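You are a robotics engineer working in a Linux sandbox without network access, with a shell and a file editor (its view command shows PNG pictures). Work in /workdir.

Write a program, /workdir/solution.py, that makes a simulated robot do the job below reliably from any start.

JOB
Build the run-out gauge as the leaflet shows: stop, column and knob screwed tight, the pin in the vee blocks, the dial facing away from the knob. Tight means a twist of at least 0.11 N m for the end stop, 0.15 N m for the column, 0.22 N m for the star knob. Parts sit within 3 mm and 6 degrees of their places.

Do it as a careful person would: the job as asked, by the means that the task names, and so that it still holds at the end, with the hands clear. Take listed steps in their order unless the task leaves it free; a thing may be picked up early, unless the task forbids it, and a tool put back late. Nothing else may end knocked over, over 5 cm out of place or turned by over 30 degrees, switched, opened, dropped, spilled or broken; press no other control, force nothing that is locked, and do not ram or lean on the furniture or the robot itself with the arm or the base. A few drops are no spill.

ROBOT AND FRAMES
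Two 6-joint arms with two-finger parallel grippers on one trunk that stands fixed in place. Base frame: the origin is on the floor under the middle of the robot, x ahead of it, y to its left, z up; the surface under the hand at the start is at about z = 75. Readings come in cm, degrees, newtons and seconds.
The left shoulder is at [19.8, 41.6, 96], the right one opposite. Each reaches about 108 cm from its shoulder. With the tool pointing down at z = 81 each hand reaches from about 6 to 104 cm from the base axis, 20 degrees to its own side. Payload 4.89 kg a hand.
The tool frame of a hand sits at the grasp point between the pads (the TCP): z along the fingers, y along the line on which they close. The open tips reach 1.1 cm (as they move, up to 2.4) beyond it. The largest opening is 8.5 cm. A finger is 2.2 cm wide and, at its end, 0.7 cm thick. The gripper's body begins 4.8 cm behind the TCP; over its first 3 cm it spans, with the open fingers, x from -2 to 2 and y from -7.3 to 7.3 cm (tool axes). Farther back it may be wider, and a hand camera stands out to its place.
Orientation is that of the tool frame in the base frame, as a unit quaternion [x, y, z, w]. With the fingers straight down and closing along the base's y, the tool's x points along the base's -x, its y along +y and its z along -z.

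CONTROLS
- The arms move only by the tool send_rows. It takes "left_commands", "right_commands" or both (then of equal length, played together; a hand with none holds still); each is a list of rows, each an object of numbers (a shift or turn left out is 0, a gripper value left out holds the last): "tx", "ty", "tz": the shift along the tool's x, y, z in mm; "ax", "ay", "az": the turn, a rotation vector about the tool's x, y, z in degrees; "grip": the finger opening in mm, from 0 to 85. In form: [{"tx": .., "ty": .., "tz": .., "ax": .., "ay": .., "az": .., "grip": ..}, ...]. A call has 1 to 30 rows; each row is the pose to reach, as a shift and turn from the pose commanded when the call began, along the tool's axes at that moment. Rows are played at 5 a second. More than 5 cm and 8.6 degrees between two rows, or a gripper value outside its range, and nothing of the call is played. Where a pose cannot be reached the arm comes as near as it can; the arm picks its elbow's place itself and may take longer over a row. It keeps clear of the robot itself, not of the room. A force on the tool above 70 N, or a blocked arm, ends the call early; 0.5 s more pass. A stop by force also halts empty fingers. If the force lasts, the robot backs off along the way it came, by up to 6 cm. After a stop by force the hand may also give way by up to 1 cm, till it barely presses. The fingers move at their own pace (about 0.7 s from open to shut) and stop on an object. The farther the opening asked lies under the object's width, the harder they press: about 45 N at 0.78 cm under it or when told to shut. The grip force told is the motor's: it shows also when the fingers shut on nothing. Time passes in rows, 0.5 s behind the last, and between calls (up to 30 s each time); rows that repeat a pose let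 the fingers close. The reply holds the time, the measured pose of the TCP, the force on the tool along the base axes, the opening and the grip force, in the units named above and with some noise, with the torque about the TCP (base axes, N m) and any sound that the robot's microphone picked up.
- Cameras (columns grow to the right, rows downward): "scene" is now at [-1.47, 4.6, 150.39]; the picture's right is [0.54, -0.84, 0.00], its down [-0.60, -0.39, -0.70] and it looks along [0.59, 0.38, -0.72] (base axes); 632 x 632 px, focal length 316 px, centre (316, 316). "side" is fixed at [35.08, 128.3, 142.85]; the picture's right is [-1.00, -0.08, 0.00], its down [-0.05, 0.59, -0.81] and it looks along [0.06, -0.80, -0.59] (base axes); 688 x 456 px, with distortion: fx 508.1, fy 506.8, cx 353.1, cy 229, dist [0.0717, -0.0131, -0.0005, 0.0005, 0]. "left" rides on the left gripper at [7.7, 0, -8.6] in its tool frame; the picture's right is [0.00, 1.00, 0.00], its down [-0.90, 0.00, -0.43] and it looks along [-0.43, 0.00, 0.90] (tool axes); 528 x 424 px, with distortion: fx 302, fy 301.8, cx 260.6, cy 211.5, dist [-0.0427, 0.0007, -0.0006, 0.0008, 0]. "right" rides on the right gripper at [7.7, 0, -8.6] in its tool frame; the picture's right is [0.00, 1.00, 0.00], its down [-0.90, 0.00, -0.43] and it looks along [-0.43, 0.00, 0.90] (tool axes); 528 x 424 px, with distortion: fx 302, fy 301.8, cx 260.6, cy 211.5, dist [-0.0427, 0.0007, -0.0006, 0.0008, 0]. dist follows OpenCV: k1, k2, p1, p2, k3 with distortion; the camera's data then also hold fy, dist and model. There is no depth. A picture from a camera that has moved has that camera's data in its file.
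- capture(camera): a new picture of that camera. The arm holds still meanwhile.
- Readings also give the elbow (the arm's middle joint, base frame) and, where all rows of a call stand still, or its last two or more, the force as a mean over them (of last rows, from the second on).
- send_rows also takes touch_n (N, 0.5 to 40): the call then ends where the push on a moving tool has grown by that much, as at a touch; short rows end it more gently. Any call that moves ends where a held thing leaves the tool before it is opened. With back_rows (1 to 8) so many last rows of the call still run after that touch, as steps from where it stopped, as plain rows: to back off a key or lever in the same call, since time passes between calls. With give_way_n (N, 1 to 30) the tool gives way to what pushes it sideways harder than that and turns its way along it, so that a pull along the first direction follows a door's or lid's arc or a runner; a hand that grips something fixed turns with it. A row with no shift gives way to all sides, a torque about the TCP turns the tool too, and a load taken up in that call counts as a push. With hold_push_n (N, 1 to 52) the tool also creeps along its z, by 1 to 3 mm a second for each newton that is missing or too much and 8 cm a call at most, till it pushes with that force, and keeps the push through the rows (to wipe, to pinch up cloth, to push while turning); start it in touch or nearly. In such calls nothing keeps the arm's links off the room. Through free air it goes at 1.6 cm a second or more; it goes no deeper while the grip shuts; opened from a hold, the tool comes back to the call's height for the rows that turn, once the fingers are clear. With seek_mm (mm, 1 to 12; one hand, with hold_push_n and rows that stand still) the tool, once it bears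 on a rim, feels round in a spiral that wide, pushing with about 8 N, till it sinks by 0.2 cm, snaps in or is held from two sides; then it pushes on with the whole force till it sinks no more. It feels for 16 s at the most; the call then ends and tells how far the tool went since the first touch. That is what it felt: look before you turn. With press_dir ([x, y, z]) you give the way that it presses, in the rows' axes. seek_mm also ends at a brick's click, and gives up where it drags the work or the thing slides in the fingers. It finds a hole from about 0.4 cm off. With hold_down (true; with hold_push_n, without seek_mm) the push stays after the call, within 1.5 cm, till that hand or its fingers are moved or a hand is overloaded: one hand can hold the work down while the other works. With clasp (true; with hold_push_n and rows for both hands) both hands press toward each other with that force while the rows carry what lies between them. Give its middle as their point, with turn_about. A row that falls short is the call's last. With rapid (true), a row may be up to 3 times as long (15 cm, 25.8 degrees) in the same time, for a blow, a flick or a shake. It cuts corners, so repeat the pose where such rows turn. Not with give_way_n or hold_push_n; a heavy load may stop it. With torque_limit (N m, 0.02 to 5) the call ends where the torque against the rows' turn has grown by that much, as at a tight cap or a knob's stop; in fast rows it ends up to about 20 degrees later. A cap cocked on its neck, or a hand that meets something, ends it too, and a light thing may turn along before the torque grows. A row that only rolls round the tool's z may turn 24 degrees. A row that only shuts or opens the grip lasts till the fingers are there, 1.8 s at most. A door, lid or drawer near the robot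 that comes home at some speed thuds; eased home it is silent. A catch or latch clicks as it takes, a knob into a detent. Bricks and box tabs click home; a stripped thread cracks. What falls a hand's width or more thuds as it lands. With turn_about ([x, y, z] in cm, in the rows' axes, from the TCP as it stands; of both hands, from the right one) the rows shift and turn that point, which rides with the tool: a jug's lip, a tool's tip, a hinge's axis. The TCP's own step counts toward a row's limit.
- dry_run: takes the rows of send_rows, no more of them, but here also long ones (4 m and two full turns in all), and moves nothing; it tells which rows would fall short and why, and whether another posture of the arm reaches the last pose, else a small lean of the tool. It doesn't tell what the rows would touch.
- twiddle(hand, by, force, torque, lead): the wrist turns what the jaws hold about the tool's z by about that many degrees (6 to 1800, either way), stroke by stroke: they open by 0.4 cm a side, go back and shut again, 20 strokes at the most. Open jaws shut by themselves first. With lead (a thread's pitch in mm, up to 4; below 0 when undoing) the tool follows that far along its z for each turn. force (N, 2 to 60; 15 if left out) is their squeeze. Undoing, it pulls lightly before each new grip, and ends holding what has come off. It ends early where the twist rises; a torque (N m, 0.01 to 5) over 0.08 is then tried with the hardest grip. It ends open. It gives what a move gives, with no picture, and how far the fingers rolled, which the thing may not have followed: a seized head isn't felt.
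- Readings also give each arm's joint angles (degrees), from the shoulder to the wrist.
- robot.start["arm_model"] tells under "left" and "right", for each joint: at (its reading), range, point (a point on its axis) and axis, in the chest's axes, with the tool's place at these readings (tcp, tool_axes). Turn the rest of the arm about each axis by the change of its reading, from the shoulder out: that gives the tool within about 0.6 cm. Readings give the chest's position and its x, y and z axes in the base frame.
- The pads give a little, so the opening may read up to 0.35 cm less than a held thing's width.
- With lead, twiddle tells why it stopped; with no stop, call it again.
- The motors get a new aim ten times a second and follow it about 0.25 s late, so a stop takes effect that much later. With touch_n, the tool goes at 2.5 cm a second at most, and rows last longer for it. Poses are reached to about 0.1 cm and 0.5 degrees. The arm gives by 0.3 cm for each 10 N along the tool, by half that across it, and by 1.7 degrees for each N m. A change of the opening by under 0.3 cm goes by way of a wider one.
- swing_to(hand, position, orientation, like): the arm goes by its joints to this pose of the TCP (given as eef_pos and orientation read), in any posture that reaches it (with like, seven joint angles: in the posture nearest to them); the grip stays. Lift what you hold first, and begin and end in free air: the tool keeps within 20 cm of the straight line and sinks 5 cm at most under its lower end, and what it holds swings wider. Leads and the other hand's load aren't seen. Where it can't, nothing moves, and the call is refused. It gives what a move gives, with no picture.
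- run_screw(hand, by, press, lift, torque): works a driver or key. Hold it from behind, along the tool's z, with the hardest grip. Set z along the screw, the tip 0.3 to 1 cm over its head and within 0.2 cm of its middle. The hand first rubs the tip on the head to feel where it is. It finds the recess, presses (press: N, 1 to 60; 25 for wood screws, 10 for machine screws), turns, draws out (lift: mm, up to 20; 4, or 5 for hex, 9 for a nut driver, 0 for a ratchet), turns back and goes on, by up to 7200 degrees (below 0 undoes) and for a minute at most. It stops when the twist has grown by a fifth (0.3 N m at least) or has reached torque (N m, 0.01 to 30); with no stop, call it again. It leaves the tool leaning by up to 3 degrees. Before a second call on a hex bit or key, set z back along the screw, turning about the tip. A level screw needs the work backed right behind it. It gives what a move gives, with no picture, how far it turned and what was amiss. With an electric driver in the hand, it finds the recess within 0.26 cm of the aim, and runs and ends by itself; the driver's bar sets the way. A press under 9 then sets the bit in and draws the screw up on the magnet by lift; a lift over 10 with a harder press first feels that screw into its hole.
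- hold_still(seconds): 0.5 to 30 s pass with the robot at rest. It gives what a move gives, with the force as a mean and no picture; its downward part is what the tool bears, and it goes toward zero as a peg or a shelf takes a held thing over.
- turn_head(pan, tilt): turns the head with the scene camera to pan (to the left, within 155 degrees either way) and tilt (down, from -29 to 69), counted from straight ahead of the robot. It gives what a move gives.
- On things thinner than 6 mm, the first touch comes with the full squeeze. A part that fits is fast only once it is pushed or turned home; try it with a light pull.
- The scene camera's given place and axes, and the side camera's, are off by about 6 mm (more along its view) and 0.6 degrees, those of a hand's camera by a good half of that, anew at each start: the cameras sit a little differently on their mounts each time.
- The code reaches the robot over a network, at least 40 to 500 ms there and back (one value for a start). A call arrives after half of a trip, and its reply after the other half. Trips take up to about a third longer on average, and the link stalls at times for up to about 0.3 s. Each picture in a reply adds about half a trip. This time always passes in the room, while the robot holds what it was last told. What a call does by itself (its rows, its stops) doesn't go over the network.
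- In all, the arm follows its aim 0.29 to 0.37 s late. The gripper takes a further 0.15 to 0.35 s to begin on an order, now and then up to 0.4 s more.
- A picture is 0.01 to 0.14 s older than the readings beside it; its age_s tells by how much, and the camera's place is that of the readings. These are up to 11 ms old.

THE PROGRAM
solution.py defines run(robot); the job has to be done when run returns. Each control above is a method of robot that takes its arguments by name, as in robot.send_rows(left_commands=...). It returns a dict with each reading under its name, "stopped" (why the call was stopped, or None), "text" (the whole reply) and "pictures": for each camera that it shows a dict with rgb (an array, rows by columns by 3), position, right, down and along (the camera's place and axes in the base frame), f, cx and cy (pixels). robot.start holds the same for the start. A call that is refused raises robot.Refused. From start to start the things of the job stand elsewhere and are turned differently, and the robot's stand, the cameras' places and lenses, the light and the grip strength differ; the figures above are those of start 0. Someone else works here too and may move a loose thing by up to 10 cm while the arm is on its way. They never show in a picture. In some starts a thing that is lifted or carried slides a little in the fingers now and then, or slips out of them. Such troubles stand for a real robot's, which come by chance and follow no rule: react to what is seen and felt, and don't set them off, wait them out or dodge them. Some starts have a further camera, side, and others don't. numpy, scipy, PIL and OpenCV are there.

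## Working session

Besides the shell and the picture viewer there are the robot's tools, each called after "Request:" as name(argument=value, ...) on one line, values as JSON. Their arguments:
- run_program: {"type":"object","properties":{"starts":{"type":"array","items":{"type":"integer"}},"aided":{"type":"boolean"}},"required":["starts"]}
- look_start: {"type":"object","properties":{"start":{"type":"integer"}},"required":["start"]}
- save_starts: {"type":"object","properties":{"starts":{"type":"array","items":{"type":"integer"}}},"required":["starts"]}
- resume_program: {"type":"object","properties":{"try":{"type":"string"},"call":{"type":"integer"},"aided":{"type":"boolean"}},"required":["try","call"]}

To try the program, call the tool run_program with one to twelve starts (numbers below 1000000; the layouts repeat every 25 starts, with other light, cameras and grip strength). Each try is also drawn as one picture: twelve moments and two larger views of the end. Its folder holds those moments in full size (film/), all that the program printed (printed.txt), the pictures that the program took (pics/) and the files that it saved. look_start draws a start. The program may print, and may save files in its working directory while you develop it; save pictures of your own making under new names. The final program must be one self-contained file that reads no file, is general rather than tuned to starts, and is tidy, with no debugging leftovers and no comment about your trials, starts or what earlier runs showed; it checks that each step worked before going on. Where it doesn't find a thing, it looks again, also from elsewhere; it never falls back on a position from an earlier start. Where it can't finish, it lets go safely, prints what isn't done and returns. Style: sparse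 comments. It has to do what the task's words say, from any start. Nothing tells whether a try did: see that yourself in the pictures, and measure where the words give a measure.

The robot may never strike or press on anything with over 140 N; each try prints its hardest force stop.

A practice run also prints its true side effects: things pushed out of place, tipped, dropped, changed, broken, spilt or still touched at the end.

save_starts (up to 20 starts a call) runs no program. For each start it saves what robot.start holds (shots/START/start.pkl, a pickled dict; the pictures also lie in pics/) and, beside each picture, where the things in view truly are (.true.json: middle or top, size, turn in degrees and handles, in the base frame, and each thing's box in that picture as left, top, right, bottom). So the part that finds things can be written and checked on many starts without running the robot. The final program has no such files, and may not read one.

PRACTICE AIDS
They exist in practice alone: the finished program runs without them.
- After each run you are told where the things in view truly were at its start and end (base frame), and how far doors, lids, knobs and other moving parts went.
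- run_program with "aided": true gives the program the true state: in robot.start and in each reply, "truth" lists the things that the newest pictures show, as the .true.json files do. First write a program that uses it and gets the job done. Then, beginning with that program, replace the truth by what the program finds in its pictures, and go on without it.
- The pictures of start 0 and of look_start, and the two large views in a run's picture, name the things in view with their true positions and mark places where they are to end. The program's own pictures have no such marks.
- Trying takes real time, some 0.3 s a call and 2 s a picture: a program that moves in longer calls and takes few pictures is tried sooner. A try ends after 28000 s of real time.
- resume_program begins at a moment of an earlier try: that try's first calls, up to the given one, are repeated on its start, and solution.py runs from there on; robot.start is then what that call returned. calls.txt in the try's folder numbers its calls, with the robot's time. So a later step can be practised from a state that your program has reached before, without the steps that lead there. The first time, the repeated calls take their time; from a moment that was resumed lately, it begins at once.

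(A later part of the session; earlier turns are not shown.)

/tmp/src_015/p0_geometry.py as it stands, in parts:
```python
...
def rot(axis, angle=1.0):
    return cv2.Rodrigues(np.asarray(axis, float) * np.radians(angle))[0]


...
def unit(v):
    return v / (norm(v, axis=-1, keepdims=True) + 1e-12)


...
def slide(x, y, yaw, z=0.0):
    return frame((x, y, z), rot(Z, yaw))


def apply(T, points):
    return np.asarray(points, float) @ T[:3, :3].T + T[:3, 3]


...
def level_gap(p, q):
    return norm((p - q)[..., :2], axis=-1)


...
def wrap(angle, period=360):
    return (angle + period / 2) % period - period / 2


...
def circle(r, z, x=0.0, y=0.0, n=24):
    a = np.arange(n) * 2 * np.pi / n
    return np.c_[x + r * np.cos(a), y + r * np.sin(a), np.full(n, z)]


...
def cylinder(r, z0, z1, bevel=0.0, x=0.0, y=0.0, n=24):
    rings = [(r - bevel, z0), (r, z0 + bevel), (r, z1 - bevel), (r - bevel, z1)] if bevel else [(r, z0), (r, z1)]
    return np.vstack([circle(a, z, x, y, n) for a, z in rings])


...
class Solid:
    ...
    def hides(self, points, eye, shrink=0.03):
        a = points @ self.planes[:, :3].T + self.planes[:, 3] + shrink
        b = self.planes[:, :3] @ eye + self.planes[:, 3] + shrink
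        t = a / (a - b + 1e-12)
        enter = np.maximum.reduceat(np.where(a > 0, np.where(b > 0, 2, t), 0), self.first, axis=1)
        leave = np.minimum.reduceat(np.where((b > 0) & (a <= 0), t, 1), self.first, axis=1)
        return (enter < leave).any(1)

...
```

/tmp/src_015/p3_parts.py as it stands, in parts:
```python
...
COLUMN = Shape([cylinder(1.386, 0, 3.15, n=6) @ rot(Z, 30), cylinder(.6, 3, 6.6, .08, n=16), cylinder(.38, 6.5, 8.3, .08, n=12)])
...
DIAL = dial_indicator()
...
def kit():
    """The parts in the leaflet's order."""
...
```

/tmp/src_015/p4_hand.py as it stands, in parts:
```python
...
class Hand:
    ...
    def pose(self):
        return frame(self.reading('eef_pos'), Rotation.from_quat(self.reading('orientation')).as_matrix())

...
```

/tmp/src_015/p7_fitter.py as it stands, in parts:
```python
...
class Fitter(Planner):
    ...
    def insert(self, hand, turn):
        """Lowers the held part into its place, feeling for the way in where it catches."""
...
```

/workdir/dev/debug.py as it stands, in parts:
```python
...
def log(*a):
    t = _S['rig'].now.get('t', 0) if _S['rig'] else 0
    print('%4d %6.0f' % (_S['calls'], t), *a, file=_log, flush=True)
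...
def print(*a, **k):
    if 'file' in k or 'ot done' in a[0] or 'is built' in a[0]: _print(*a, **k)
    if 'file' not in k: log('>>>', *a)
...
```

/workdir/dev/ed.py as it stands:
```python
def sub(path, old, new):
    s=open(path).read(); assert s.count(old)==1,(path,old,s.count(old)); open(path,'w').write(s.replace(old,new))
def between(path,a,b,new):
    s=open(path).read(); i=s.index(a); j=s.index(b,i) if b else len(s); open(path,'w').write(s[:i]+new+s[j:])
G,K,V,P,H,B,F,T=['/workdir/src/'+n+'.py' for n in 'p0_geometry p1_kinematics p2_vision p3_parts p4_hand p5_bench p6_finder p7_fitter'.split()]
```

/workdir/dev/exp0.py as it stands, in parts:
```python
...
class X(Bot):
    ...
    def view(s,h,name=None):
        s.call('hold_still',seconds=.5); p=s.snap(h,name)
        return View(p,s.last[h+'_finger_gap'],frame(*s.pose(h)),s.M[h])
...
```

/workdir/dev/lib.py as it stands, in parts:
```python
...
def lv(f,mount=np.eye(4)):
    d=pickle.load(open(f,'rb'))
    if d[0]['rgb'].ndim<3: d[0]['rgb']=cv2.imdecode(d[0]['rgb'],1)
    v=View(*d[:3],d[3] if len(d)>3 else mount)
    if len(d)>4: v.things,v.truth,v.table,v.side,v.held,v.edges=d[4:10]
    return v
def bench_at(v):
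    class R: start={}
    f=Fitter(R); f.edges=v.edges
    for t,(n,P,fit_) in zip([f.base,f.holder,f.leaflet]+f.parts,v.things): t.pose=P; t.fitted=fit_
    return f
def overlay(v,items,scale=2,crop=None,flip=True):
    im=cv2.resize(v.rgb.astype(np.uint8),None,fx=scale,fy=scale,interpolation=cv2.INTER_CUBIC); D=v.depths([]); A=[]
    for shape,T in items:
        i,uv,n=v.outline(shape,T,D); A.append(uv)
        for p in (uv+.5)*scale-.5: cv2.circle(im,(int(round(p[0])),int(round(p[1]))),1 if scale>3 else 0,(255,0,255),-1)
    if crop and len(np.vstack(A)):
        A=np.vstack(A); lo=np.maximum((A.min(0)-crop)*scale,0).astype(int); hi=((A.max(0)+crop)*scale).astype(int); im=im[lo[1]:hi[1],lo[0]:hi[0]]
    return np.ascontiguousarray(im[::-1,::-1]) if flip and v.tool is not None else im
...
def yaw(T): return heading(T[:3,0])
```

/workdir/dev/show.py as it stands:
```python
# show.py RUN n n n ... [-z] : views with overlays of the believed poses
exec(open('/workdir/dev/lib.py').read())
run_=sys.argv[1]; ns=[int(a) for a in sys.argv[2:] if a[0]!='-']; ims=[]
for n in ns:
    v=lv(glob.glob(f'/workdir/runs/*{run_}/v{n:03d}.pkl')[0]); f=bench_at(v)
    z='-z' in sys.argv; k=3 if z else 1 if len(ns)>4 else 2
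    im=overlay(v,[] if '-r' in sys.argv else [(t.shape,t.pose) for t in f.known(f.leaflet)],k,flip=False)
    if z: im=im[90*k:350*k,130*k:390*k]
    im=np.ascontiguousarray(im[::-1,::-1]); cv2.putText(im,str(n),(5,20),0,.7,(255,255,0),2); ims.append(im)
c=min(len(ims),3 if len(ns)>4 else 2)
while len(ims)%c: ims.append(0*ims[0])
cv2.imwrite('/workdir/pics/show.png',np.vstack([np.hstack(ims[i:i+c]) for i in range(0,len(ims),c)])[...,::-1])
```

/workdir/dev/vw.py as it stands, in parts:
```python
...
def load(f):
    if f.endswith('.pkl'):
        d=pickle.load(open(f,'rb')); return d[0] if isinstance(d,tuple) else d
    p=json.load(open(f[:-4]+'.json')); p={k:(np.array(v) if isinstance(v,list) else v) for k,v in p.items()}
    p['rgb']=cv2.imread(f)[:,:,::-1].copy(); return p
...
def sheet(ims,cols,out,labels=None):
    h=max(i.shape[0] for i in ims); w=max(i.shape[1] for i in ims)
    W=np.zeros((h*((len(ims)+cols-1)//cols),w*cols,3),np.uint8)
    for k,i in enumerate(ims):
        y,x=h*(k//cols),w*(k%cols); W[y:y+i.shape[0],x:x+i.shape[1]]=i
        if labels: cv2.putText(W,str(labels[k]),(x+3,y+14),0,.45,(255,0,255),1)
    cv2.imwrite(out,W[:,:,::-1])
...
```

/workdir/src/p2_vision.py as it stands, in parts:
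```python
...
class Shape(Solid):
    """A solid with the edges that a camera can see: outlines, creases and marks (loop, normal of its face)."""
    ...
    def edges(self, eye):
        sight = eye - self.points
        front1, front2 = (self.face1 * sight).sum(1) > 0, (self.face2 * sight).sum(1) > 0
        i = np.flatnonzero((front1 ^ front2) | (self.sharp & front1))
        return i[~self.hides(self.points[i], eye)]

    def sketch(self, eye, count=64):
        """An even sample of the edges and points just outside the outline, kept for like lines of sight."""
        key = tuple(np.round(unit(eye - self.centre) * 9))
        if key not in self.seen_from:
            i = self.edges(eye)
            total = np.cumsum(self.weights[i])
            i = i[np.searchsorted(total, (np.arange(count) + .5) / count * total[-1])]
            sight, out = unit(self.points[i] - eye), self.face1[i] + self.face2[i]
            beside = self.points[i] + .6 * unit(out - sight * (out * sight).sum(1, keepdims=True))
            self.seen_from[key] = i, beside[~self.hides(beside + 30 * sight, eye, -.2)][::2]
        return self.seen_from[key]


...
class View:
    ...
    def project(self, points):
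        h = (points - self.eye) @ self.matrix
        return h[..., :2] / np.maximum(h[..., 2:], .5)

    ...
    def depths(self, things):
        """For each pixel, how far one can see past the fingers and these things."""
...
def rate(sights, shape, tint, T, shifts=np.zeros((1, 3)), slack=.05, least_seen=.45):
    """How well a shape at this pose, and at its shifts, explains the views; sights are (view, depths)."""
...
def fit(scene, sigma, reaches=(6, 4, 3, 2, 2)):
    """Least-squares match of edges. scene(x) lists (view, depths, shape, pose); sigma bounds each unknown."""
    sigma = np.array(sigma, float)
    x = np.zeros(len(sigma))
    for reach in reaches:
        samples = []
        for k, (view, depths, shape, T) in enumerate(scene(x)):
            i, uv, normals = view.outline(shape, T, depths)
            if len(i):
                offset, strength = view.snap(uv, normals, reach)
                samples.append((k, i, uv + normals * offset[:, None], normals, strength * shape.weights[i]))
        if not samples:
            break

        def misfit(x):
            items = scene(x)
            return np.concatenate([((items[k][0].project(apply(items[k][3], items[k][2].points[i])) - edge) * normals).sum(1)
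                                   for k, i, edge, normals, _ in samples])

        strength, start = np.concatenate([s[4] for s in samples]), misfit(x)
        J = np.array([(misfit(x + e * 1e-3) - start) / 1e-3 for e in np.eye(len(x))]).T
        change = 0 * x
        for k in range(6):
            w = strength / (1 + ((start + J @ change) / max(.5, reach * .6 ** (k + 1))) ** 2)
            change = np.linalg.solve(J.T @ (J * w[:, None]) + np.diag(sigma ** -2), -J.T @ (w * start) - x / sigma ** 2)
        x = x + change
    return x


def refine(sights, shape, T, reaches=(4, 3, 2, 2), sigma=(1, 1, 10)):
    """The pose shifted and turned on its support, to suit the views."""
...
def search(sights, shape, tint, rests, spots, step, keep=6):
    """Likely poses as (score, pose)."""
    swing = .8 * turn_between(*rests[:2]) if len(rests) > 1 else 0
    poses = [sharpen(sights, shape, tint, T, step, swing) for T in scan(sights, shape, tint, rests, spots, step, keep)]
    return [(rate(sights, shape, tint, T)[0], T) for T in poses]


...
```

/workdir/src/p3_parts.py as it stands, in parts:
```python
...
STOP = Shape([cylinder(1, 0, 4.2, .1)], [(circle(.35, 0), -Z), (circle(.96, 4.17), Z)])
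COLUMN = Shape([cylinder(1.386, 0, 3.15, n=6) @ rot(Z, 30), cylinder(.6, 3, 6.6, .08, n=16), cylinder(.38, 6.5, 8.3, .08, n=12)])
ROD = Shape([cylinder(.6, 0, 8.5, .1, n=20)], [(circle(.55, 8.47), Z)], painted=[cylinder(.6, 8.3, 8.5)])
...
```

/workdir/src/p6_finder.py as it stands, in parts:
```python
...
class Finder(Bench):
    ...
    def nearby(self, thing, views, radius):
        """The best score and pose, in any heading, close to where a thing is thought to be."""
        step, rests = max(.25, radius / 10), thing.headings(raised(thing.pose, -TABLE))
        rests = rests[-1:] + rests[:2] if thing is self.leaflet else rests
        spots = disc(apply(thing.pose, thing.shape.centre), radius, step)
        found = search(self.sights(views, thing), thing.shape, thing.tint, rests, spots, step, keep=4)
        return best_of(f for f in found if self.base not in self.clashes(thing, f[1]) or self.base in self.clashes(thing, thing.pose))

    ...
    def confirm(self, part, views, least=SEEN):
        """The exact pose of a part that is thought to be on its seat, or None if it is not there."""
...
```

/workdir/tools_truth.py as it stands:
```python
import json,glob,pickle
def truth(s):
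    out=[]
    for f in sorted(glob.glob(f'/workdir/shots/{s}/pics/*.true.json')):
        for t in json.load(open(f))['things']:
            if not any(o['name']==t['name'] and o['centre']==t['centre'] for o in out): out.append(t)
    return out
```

View /workdir/pics/show.png

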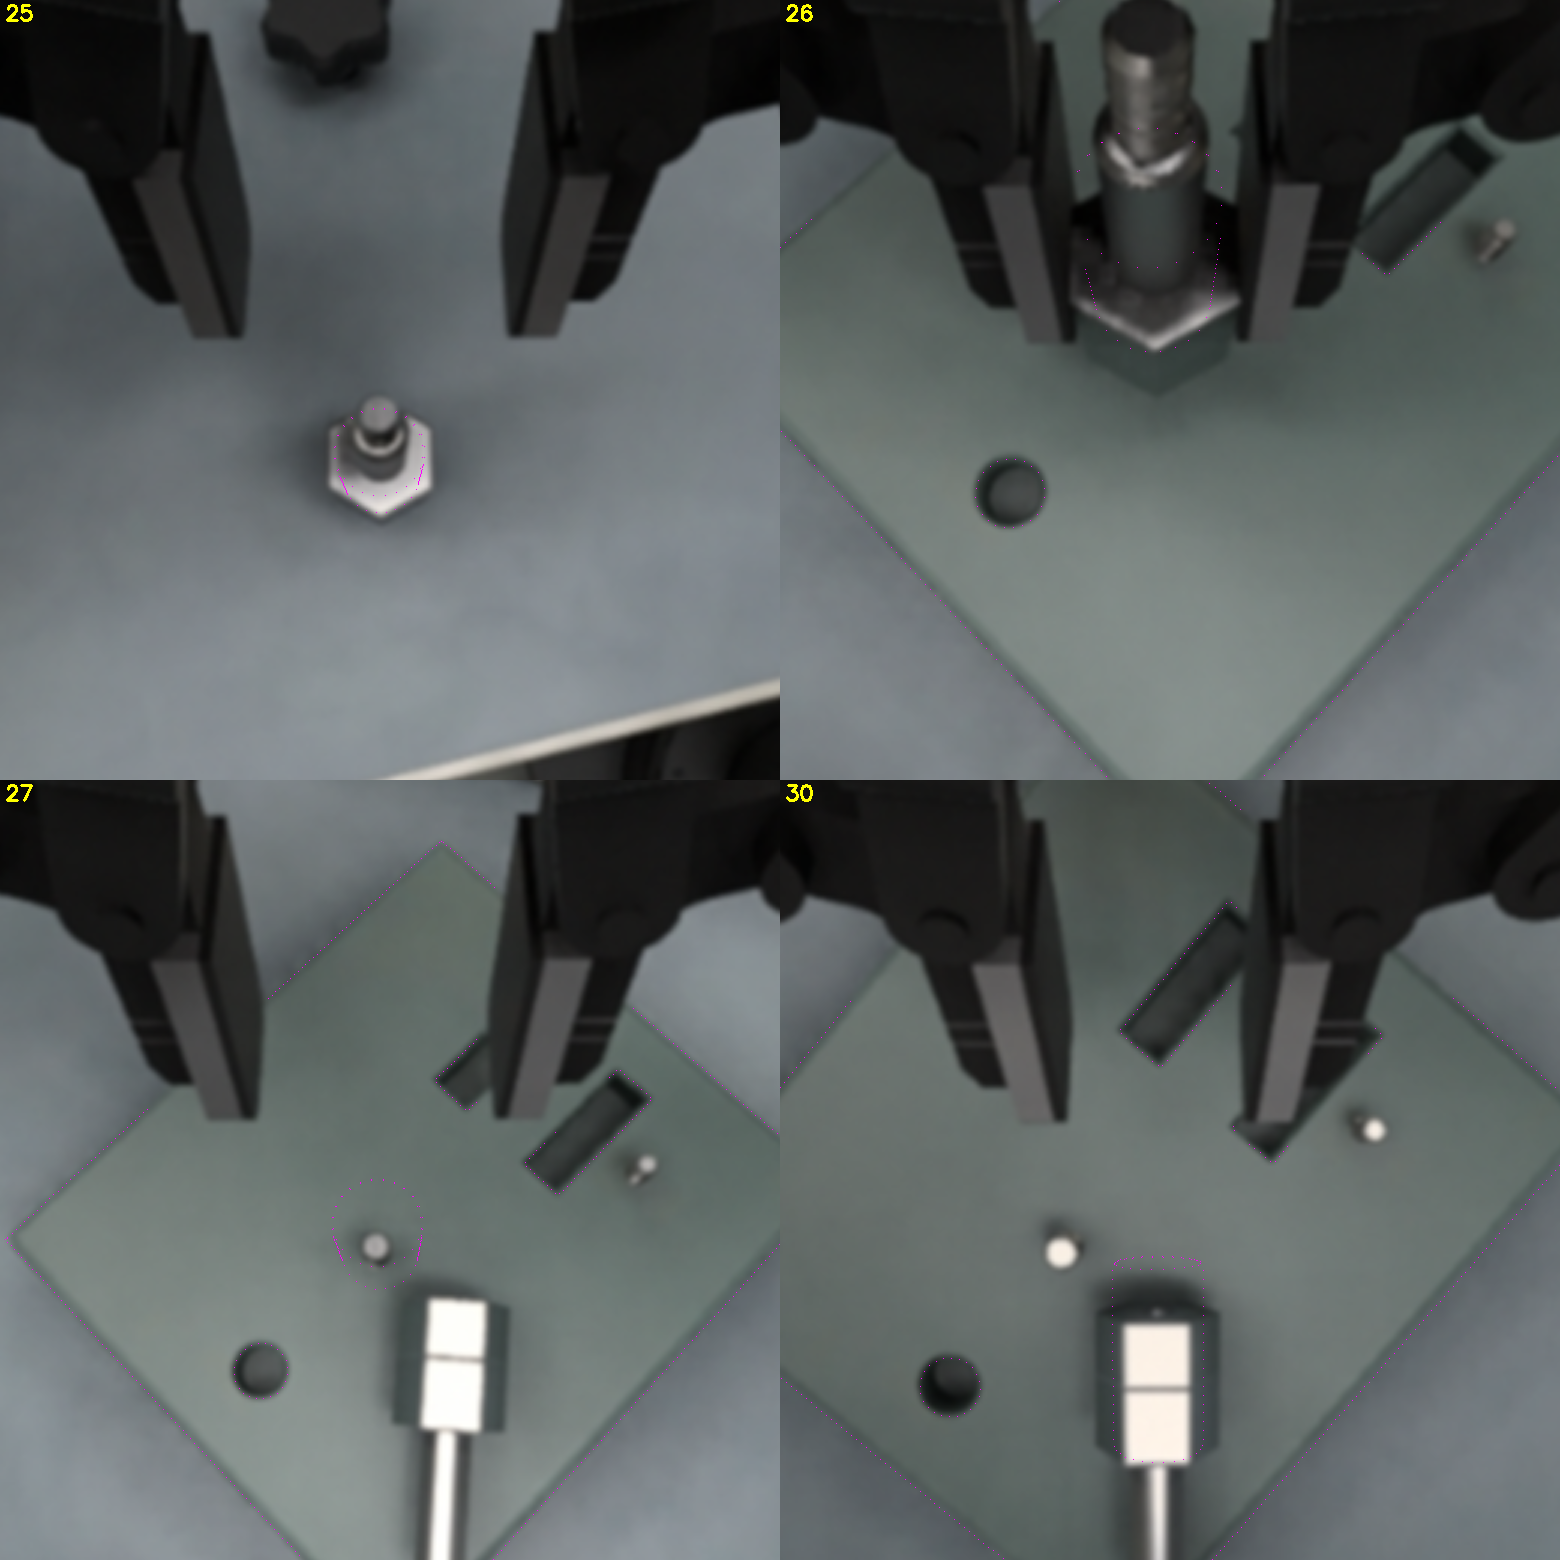

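```bash
cd /workdir && cat > dev/t_x.py <<'E'
exec(open('/workdir/dev/lib.py').read())
col=kit()[1]
v=lv('runs/016_start0/v025.pkl'); S=[(v,v.depths([]))]
A=slide(30.8,31.6,17,75); Bd=slide(31.15,31.46,67.5,75); R=refine(S,COLUMN,A)
for T in (A,Bd,R): print(T[:3,3],yaw(T),rate(S,COLUMN,'steel',T),rate(S,COLUMN,'steel',T,slack=.15))
def z(v,T,k=6,h=55):
    im=overlay(v,[(COLUMN,T)],k,flip=False); c=(v.project(apply(T,[0,0,4]))*k).astype(int)
    return np.ascontiguousarray(np.pad(im,((h*k,h*k),(h*k,h*k),(0,0)))[c[1]:c[1]+2*h*k,c[0]:c[0]+2*h*k][::-1,::-1])
ims=[z(v,T,8,40) for T in (A,Bd,R)]
v=lv('runs/016_start0/v026.pkl'); S=[(v,v.depths([]))]
G=v.things[3][1]; print(G[:3,3],yaw(G))
for T in (G,slide(44.0,49.2,50,81.0),refine(S,COLUMN,slide(44.0,49.2,50,81.0))): print(T[:3,3],rate(S,COLUMN,'steel',T)); ims.append(z(v,T,4,80))
sheet(ims,3,'pics/a.png')
E
python3 dev/t_x.py
```

```text
[30.8 31.6 75. ] 17.000000000000004 [0.32] [0.5]
[31.15 31.46 75.  ] 67.5 [0.35] [0.46]
[30.89 31.55 75.  ] 11.988943997663787 [0.4] [0.58]
[44.4  49.33 81.03] 109.69974637830214
[44.4  49.33 81.03] [0.05]
[44.  49.2 81. ] [0.15]
[44.05 49.12 81.  ] [0.47]
```

View /workdir/pics/a.png

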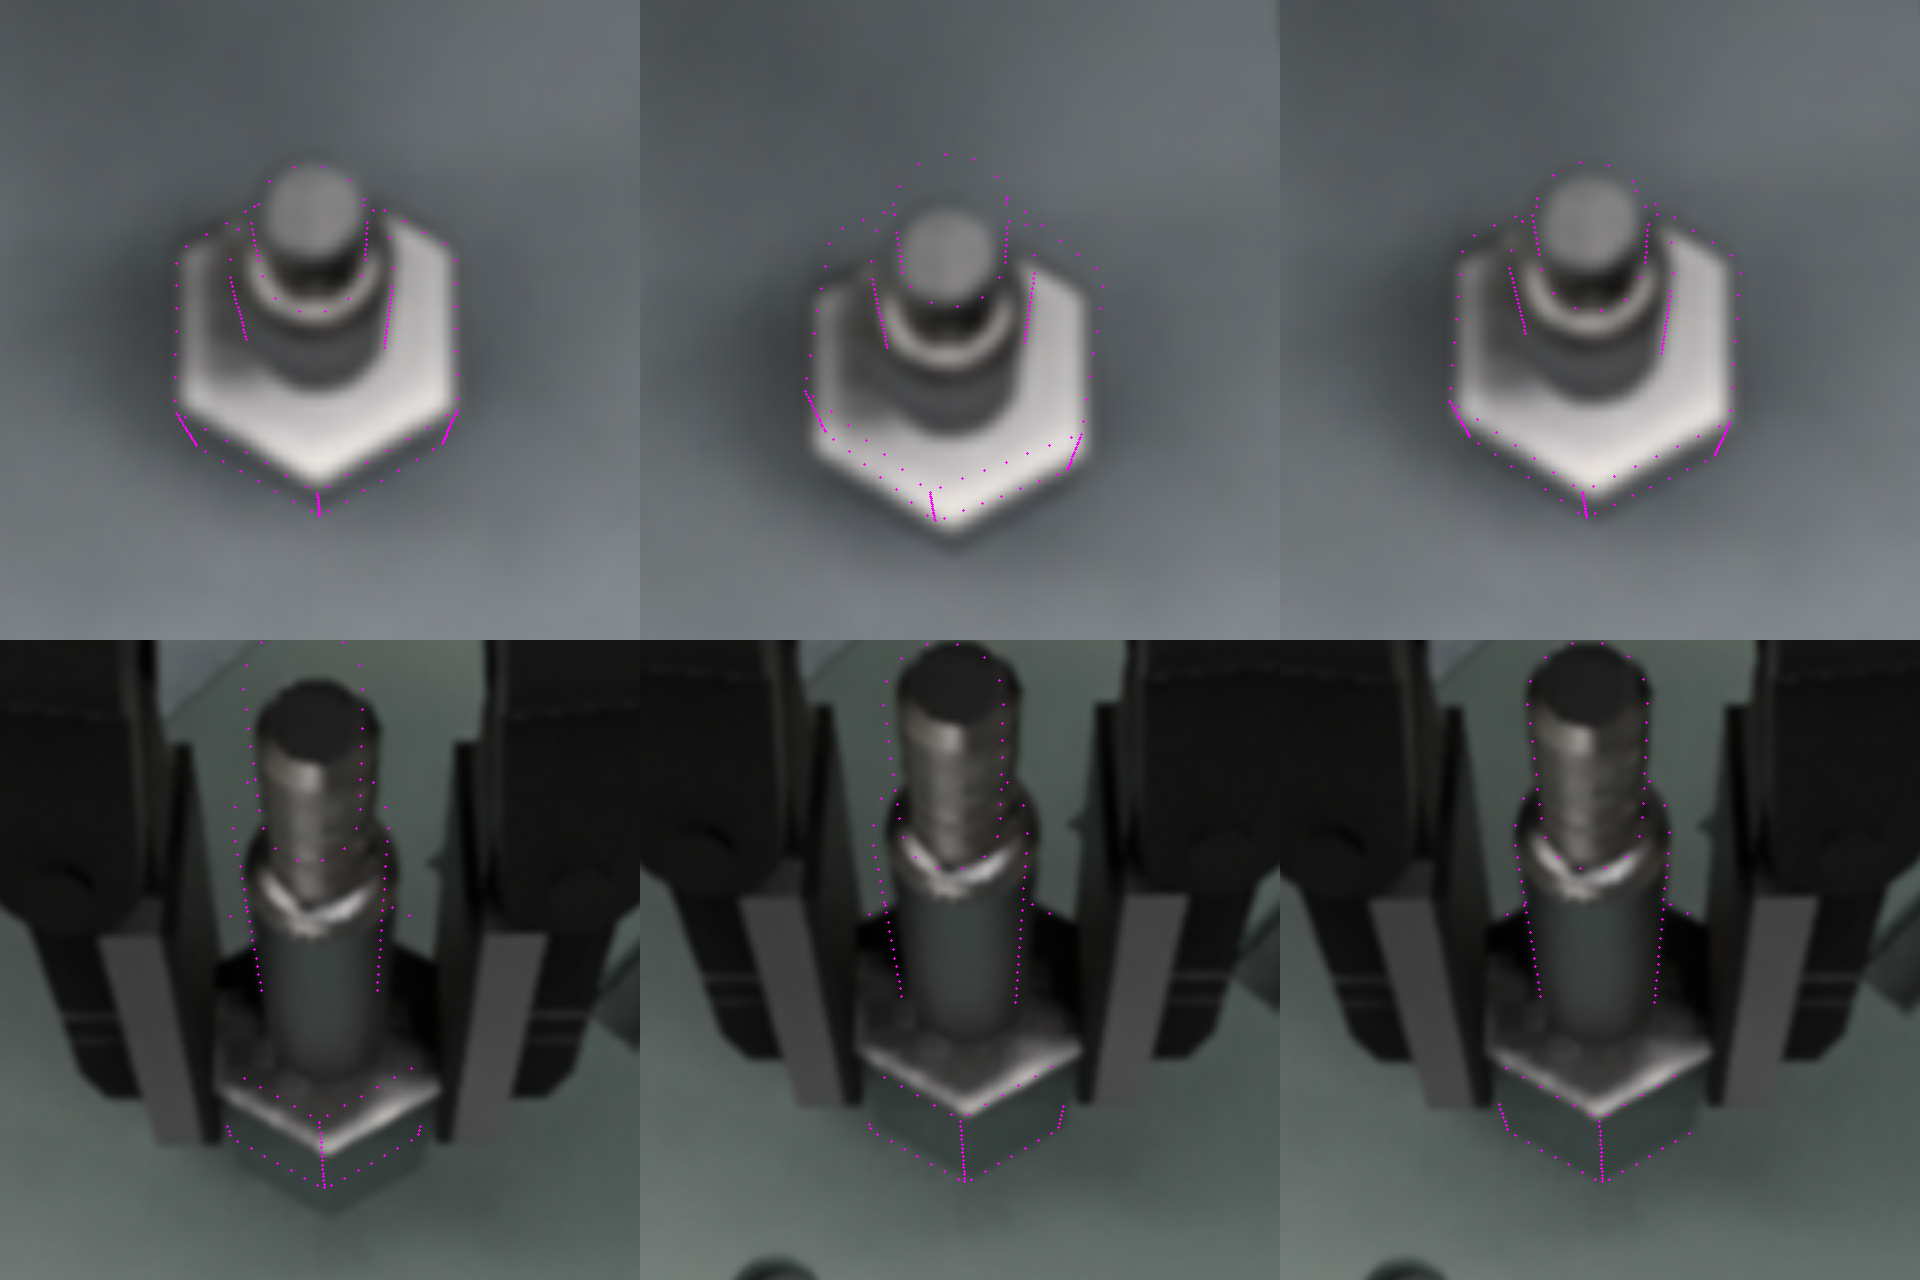

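```bash
cd /workdir && cat > dev/t_near.py <<'E'
# replays every logged nearby()/confirm() on a single view against the truth
exec(open('/workdir/dev/lib.py').read())
import re,collections
k,nk=int(sys.argv[1]),2; res=[]
dirs=[d for d in sorted(glob.glob('runs/01[345]_start*'))+sorted(glob.glob('runs/01[7-9]_start*'))]
for d in dirs[k::nk]:
    n=None
    for l in open(d+'/log.txt'):
        m=re.search(r'  view (\d+)',l)
        if m: n=int(m[1]); continue
        m=re.search(r'nearby (.*) r 1.2 score .* -> \((\S+) (\S+) (\S+) .*TRUE c\[(\S+), (\S+), (\S+)\].* y(\S+) t(\S+) ',l)
        if not m: continue
        v=lv(d+'/v%03d.pkl'%n); f=bench_at(v); c=np.array([float(m[i]) for i in (5,6,7)])
        P=[p for p in f.parts if p.name==m[1] and p.pose is not None and not p.fitted]
        if not P: continue
        p=min(P,key=lambda p:level_gap(p.pose[:3,3],c))
        if level_gap(apply(p.pose,p.shape.centre),c)>2 or p.pose[2,3]>81: continue
        sc,T=f.nearby(p,[v],1.2)
        if T is None: res.append((d[5:],n,p.name,0,9,0)); continue
        cen=apply(T,[0,-1.65,.8] if p.shape is DIAL else p.shape.centre)
        per={'vee block':180,'gauge arm':360,'dial indicator':360,'column':60,'star knob':60}.get(p.name)
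        res.append((d[5:],n,p.name,sc,level_gap(cen,c),abs(wrap(yaw(T)-float(m[8]),per)) if per and abs(T[2,2])>.9 else 0))
pickle.dump(res,open(f'/tmp/near{k}.pkl','wb'))
E
cat > dev/t_near.sh <<'E'
export OMP_NUM_THREADS=1; cd /workdir; python3 dev/t_near.py 0 & python3 dev/t_near.py 1; wait
python3 - <<'P'
import pickle,numpy as np
R=sum([pickle.load(open(f'/tmp/near{k}.pkl','rb')) for k in (0,1)],[])
for n in sorted({r[2] for r in R}):
    A=np.array([r[3:] for r in R if r[2]==n]); print('%-15s n%3d score min %.2f med %.2f | err med %.2f max %.2f | yaw med %.1f max %.1f'%(n,len(A),A[:,0].min(),np.median(A[:,0]),np.median(A[:,1]),A[:,1].max(),np.median(A[:,2]),A[:,2].max()))
for r in R:
    if r[4]>.28 or r[5]>8 or r[3]<.25: print(r[:3],np.round(r[3:],2))
P
E
time bash dev/t_near.sh
```

```text
column          n 17 score min 0.39 med 0.55 | err med 0.07 max 0.12 | yaw med 0.8 max 2.5
dial indicator  n  9 score min 0.41 med 0.48 | err med 0.10 max 3.03 | yaw med 0.3 max 134.0
end stop        n 33 score min 0.52 med 0.73 | err med 0.07 max 0.19 | yaw med 0.0 max 0.0
gauge arm       n 12 score min 0.70 med 0.77 | err med 0.08 max 0.15 | yaw med 0.2 max 0.6
guide rod       n 14 score min 0.41 med 0.45 | err med 0.07 max 0.13 | yaw med 0.0 max 0.0
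setting pin     n  9 score min 0.48 med 0.53 | err med 0.08 max 0.16 | yaw med 0.0 max 0.0
star knob       n  8 score min 0.55 med 0.61 | err med 0.08 max 0.10 | yaw med 0.3 max 0.6
stem bush       n  8 score min 0.65 med 0.70 | err med 0.07 max 0.13 | yaw med 0.0 max 0.0
thick spacer    n  9 score min 0.74 med 0.77 | err med 0.07 max 0.12 | yaw med 0.0 max 0.0
thin spacer     n  9 score min 0.74 med 0.76 | err med 0.03 max 0.14 | yaw med 0.0 max 0.0
vee block       n 18 score min 0.50 med 0.54 | err med 0.07 max 0.18 | yaw med 0.3 max 0.7
washer          n  8 score min 0.56 med 0.59 | err med 0.08 max 0.19 | yaw med 0.0 max 0.0
('014_start4', 82, 'dial indicator') [  0.53   3.03 134.01]
real	0m27.259s
user	0m45.412s
sys	0m1.216s
```

```bash
cd /workdir && sed -n '/PART gauge arm/,$p' runs/015_start21/log.txt | cut -c1-220 | head -5; grep "FOUND leaf\|FOUND gauge\|CAL" runs/015_start21/log.txt; cat dev/t_plan.py;  python3 dev/show.py 015_start21 5 6
```

```text
 317   1143 ==== PART gauge arm (98.61 6.27 75.00 y-7.6 t0.0) seat (82.03 -6.41 83.02 y-143.3 t0.0) cpu 225
 317   1143 >>> With the gauge arm: it cannot be reached.
 317   1143 >>> With the gauge arm: it cannot be reached.
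 317   1143 >>> With the gauge arm: it cannot be reached.
 317   1143 >>> With the gauge arm: it cannot be reached.
  61    134 CAL left 16 [ 0.14 -0.07  0.35] [-0.06 -0.07 -0.16] (81.73 -5.97 75.07 y-143.2 t0.0)
  88    241 FOUND leaflet (102.25 -20.76 75.00 y-138.2 t0.0)
  88    241 FOUND gauge arm (98.61 6.27 75.00 y-7.6 t0.0)
 118    343 CAL right 10 [ 0.11 -0.37 -0.36] [ 0.43 -0.38  0.4 ] (81.67 -5.94 75.02 y-143.2 t0.0)
exec(open('/workdir/dev/lib.py').read())
class R: start={}
class FH(Hand):
    pose=None; gap=8.5
for s in map(int,sys.argv[1:]):
    TL=truth(s)
    for x in glob.glob(f'runs/*_start{s}/truth.pkl'):
        for t in pickle.load(open(x,'rb')):
            if not any(o['name']==t['name'] and norm(np.subtract(o['centre'],t['centre']))<1 for o in TL): TL.append(t)
    if not any(t['name']=='leaflet' for t in TL): print(s,'no leaflet'); continue
    f=Fitter(R); t0=time.time(); f.hands=[FH(f.rig,h) for h in SIDES]
    for h in f.hands: h.pose=MIRROR[h.side]@PARKED@MIRROR[h.side]; h.parked=True; h.calibrated=True
    for th,n in ((f.base,'gauge base'),(f.holder,'parts holder'),(f.leaflet,'leaflet')): th.pose=[tpose(t) for t in TL if t['name']==n][0]
    L=f.leaflet.pose; f.edges=[(-L[:3,1],-L[:3,1]@L[:3,3]+50),(L[:3,0],L[:3,0]@L[:3,3]+43)]
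    for t in TL:
        p=next((p for p in f.parts if p.name==t['name'] and p.pose is None),None)
        if p: p.pose=slide(*t['centre'][:2],t['yaw']+90,75)@p.rests[0]@np.eye(4) if False else tpose(t)
        if p and p.shape is PIN: p.pose=p.pose@spin(90)
    f.patch=Delaunay([t.pose[:2,3] for t in f.known()]); out=[]; h=f.hands_for(apply(L,[0,-30,0]))[0]
    def trav(h,T,op=None):
        w=f.way(h,T,op)
        if w is None: return False
        for o in f.hands:
            if o is not h and not o.parked:
                P=MIRROR[o.side]@PARKED@MIRROR[o.side]
                if f.way(o,P) is None: out.append('NOPARK')
                o.pose=P; o.parked=True
        h.pose=T; h.parked=False
        if op: h.gap=op
        return True
    f.travel=trav; f.look=lambda h:True
    keep=[(t,t.pose) for t in f.known(f.leaflet)]
    for t,_ in keep: t.pose=None
    for k,(x,y) in enumerate(SURVEY):
        if not f.look_at(h,apply(L,[x,y,0]),38,yaw=heading(L[:3,1])-x/2*(y>-30),lean=8): out.append('NOVIEW%d'%k)
    for t,P in keep: t.pose=P
    for k,(y,turn,el) in enumerate(ROUND_THE_BASE):
        B=f.base.pose
        if not f.look_at(h,apply(B,[0,y,DECK]),20,yaw=heading(B[:3,3]-h.root)+turn,elevation=el,of=f.base): out.append('NOCAL%d'%k)
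    tilt=lambda T:round(angle_between(T[:3,2],-Z))
    for p in f.parts:
        n=p.name.split()[0 if p.name[:2] in('th','ve','di') else -1]
        if p.pose is None: p.pose=f.seat_of(p); continue
        for k in range(3):
            try: plan,seat=f.choose(p)
            except Trouble as e:
                out.append(n+':NOPLAN')
                if p.shape is DIAL and k==0:
                    pl,mv=f.plan_stroke(p,PLUNGER,lambda pick:[(0,[frame(k*unit(pick[:3,2]*[-1,-1,0])) for k in range(9)])] if pick[2,2]>-.97 else [])
                    out.append('pull %s %d %s room %.2f'%(pl.hand.side,tilt(pl.pick),apply(inv(L),pl.target[:3,3]),clearance(pl.hand.side,pl.pick,1.8,f.cloud(p)))); p.pose=pl.target; p.pose[2,3]=75; continue
                p.pose=f.seat_of(p); break
            h=plan.hand; G=inv(plan.pick)@p.pose; tool=plan.target@inv(G)
            if not trav(h,stand_off(p,plan.pick),plan.grip.width+SPARE): out.append(n+':NOWAY1')
            h.pose=raised(plan.pick,6.5 if p.shape is ROD else 2); h.part,h.grasp,h.gap=p,G,plan.grip.width
            if not trav(h,raised(tool,(p.entry if seat else 0)+2.3)): out.append(n+':NOWAY2')
            h.part=None; p.pose=plan.target; h.pose=stand_off(p,tool)
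            gi=[i for i,g in enumerate(p.grips) if g is plan.grip][0]
            if tilt(plan.pick) or tilt(tool) or not seat or gi: out.append('%s:%s%s g%d %d>%d'%(n,h.side[0],'' if seat else ' RELAY',gi,tilt(plan.pick),tilt(tool))+(' turn%d'%turn_between(plan.target,f.seat_of(p)) if p.shape is DIAL and seat else ''))
            if seat: break
    print(s,' | '.join(out),'%.0fs'%(time.time()-t0),flush=True)
```

View /workdir/pics/show.png

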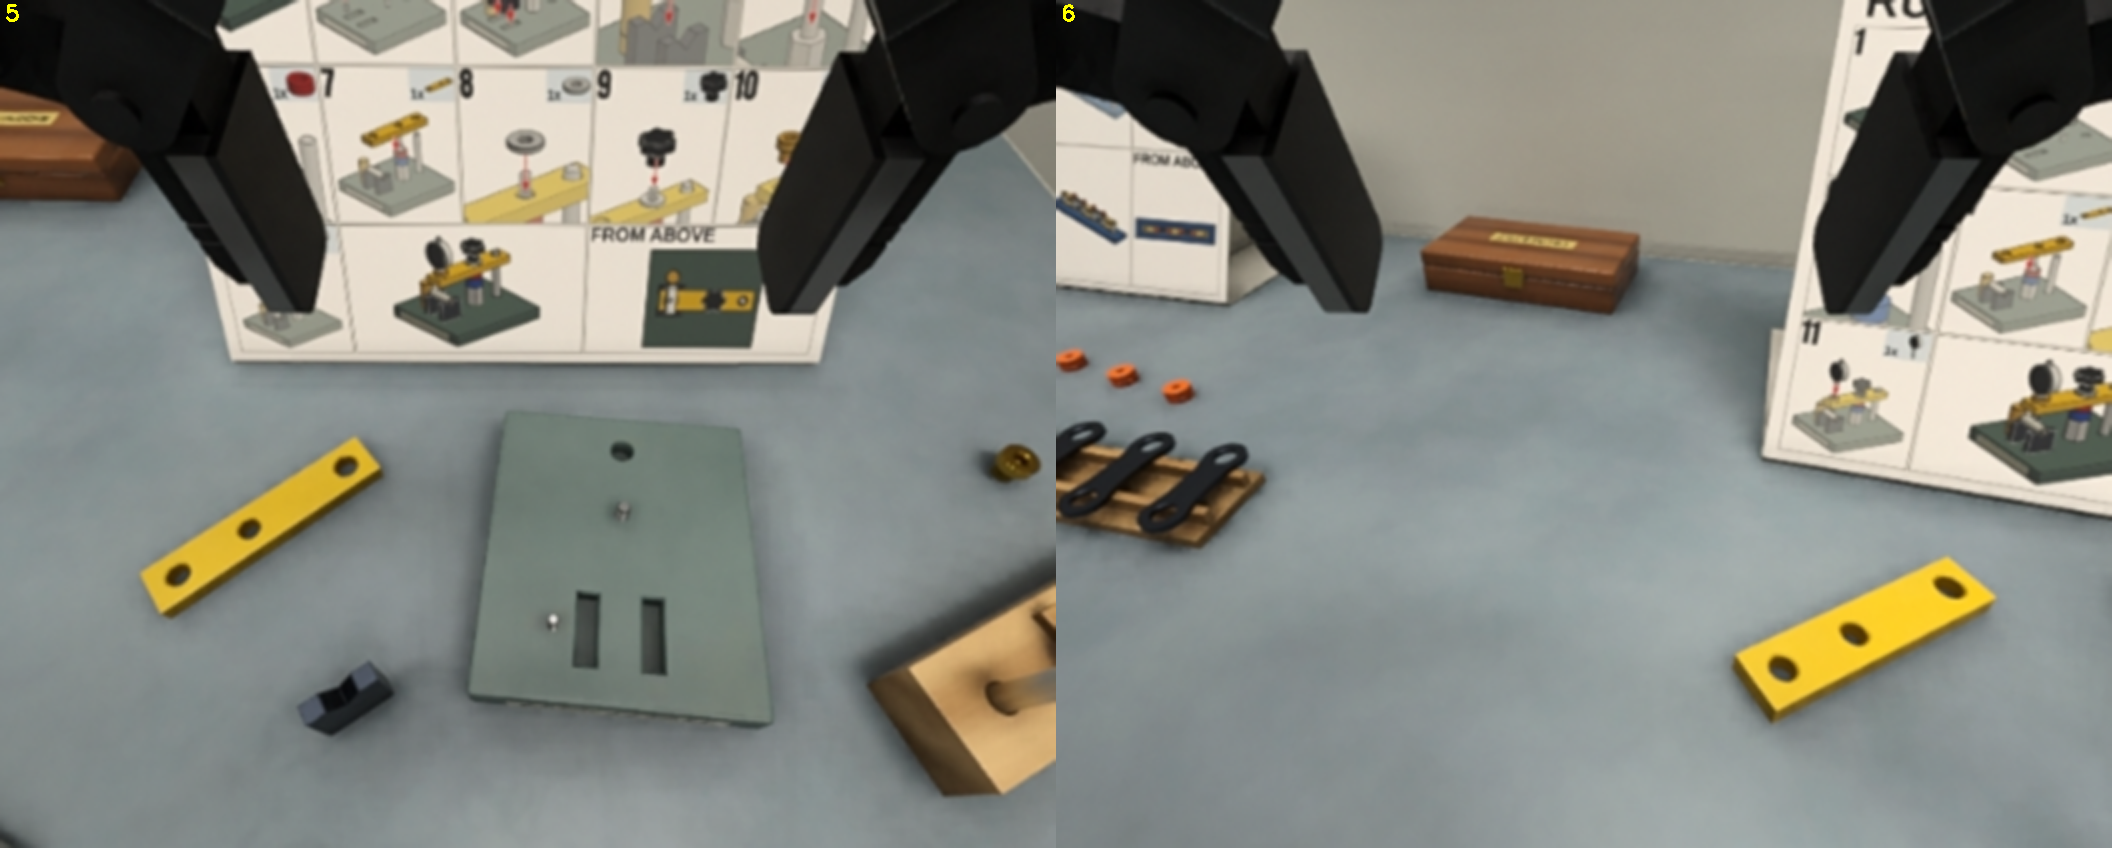

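```bash
cd /workdir && grep -n "SPARE" src/*.py && python3 - <<'E'
import sys; sys.path.insert(0,'dev')
from ed import *
# foreshortened edges
sub(V,"""        sight = eye - self.points
        front1, front2 = (self.face1 * sight).sum(1) > 0, (self.face2 * sight).sum(1) > 0
        i = np.flatnonzero((front1 ^ front2) | (self.sharp & front1))
        return i[~self.hides(self.points[i], eye)]
""","""        sight = eye - self.points
        front1, front2 = (self.face1 * sight).sum(1) > 0, (self.face2 * sight).sum(1) > 0
        i = np.flatnonzero((front1 ^ front2) | (self.sharp & front1))
        return i[~self.hides(self.points[i], eye)]

    def shares(self, i, eye):
        \"\"\"The weights of edge samples, the less the more they are foreshortened.\"\"\"
        return self.weights[i] * norm(np.cross(self.tangents[i], unit(eye - self.points[i])), axis=1)
""")
sub(V,"total = np.cumsum(self.weights[i])","total = np.cumsum(self.shares(i, eye))")
sub(V,"strength * shape.weights[i]))","strength * shape.shares(i, apply(inv(T), view.eye))))")
sub(P,"""COLUMN = Shape([cylinder(1.386, 0, 3.15, n=6) @ rot(Z, 30), cylinder(.6, 3, 6.6, .08, n=16), cylinder(.38, 6.5, 8.3, .08, n=12)])""",
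"""COLUMN = Shape([cylinder(1.386, 0, 3.15, n=6) @ rot(Z, 30), cylinder(.6, 3, 6.6, .08, n=16), cylinder(.38, 6.5, 8.3, .08, n=12)],
               [(circle(.61, 3.15), Z), (circle(.33, 8.3), Z)])""")
E
bash dev/t_near.sh
```

```text
src/p7_fitter.py:6:SPARE, SLACKEN, STAND_OFF = 1.4, 1.0, 7.0
src/p7_fitter.py:68:            opening, start = grip.width + SPARE, stand_off(part, pick)
src/p7_fitter.py:109:        opening = grip.width + SPARE
src/p7_fitter.py:220:                hand.follow(straight(hand.pose, start, 1.5), plan.grip.width + SPARE)
src/p7_fitter.py:222:            self.go(hand, start, plan.grip.width + SPARE)
src/p7_fitter.py:246:            hand.set_opening(plan.grip.width + SPARE + .6)
src/p7_fitter.py:394:        hand.set_opening(hand.grip.width + SPARE)
src/p7_fitter.py:419:        hand.set_opening(PLUNGER.width + SPARE + 1)
src/p7_fitter.py:466:                    hand.set_opening(hand.gap + SPARE)
column          n 17 score min 0.48 med 0.56 | err med 0.07 max 0.13 | yaw med 0.6 max 1.6
dial indicator  n  9 score min 0.45 med 0.51 | err med 0.10 max 2.97 | yaw med 0.3 max 129.8
end stop        n 33 score min 0.56 med 0.73 | err med 0.07 max 0.19 | yaw med 0.0 max 0.0
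gauge arm       n 12 score min 0.70 med 0.79 | err med 0.08 max 0.15 | yaw med 0.2 max 0.6
guide rod       n 14 score min 0.44 med 0.55 | err med 0.08 max 0.16 | yaw med 0.0 max 0.0
setting pin     n  9 score min 0.48 med 0.52 | err med 0.08 max 0.17 | yaw med 0.0 max 0.0
star knob       n  8 score min 0.56 med 0.58 | err med 0.08 max 0.11 | yaw med 0.3 max 0.8
stem bush       n  8 score min 0.66 med 0.71 | err med 0.07 max 0.13 | yaw med 0.0 max 0.0
thick spacer    n  9 score min 0.76 med 0.78 | err med 0.07 max 0.12 | yaw med 0.0 max 0.0
thin spacer     n  9 score min 0.74 med 0.78 | err med 0.04 max 0.14 | yaw med 0.0 max 0.0
vee block       n 18 score min 0.55 med 0.60 | err med 0.05 max 0.18 | yaw med 0.3 max 0.9
washer          n  8 score min 0.57 med 0.59 | err med 0.08 max 0.19 | yaw med 0.0 max 0.0
('014_start4', 82, 'dial indicator') [  0.51   2.97 129.77]
```

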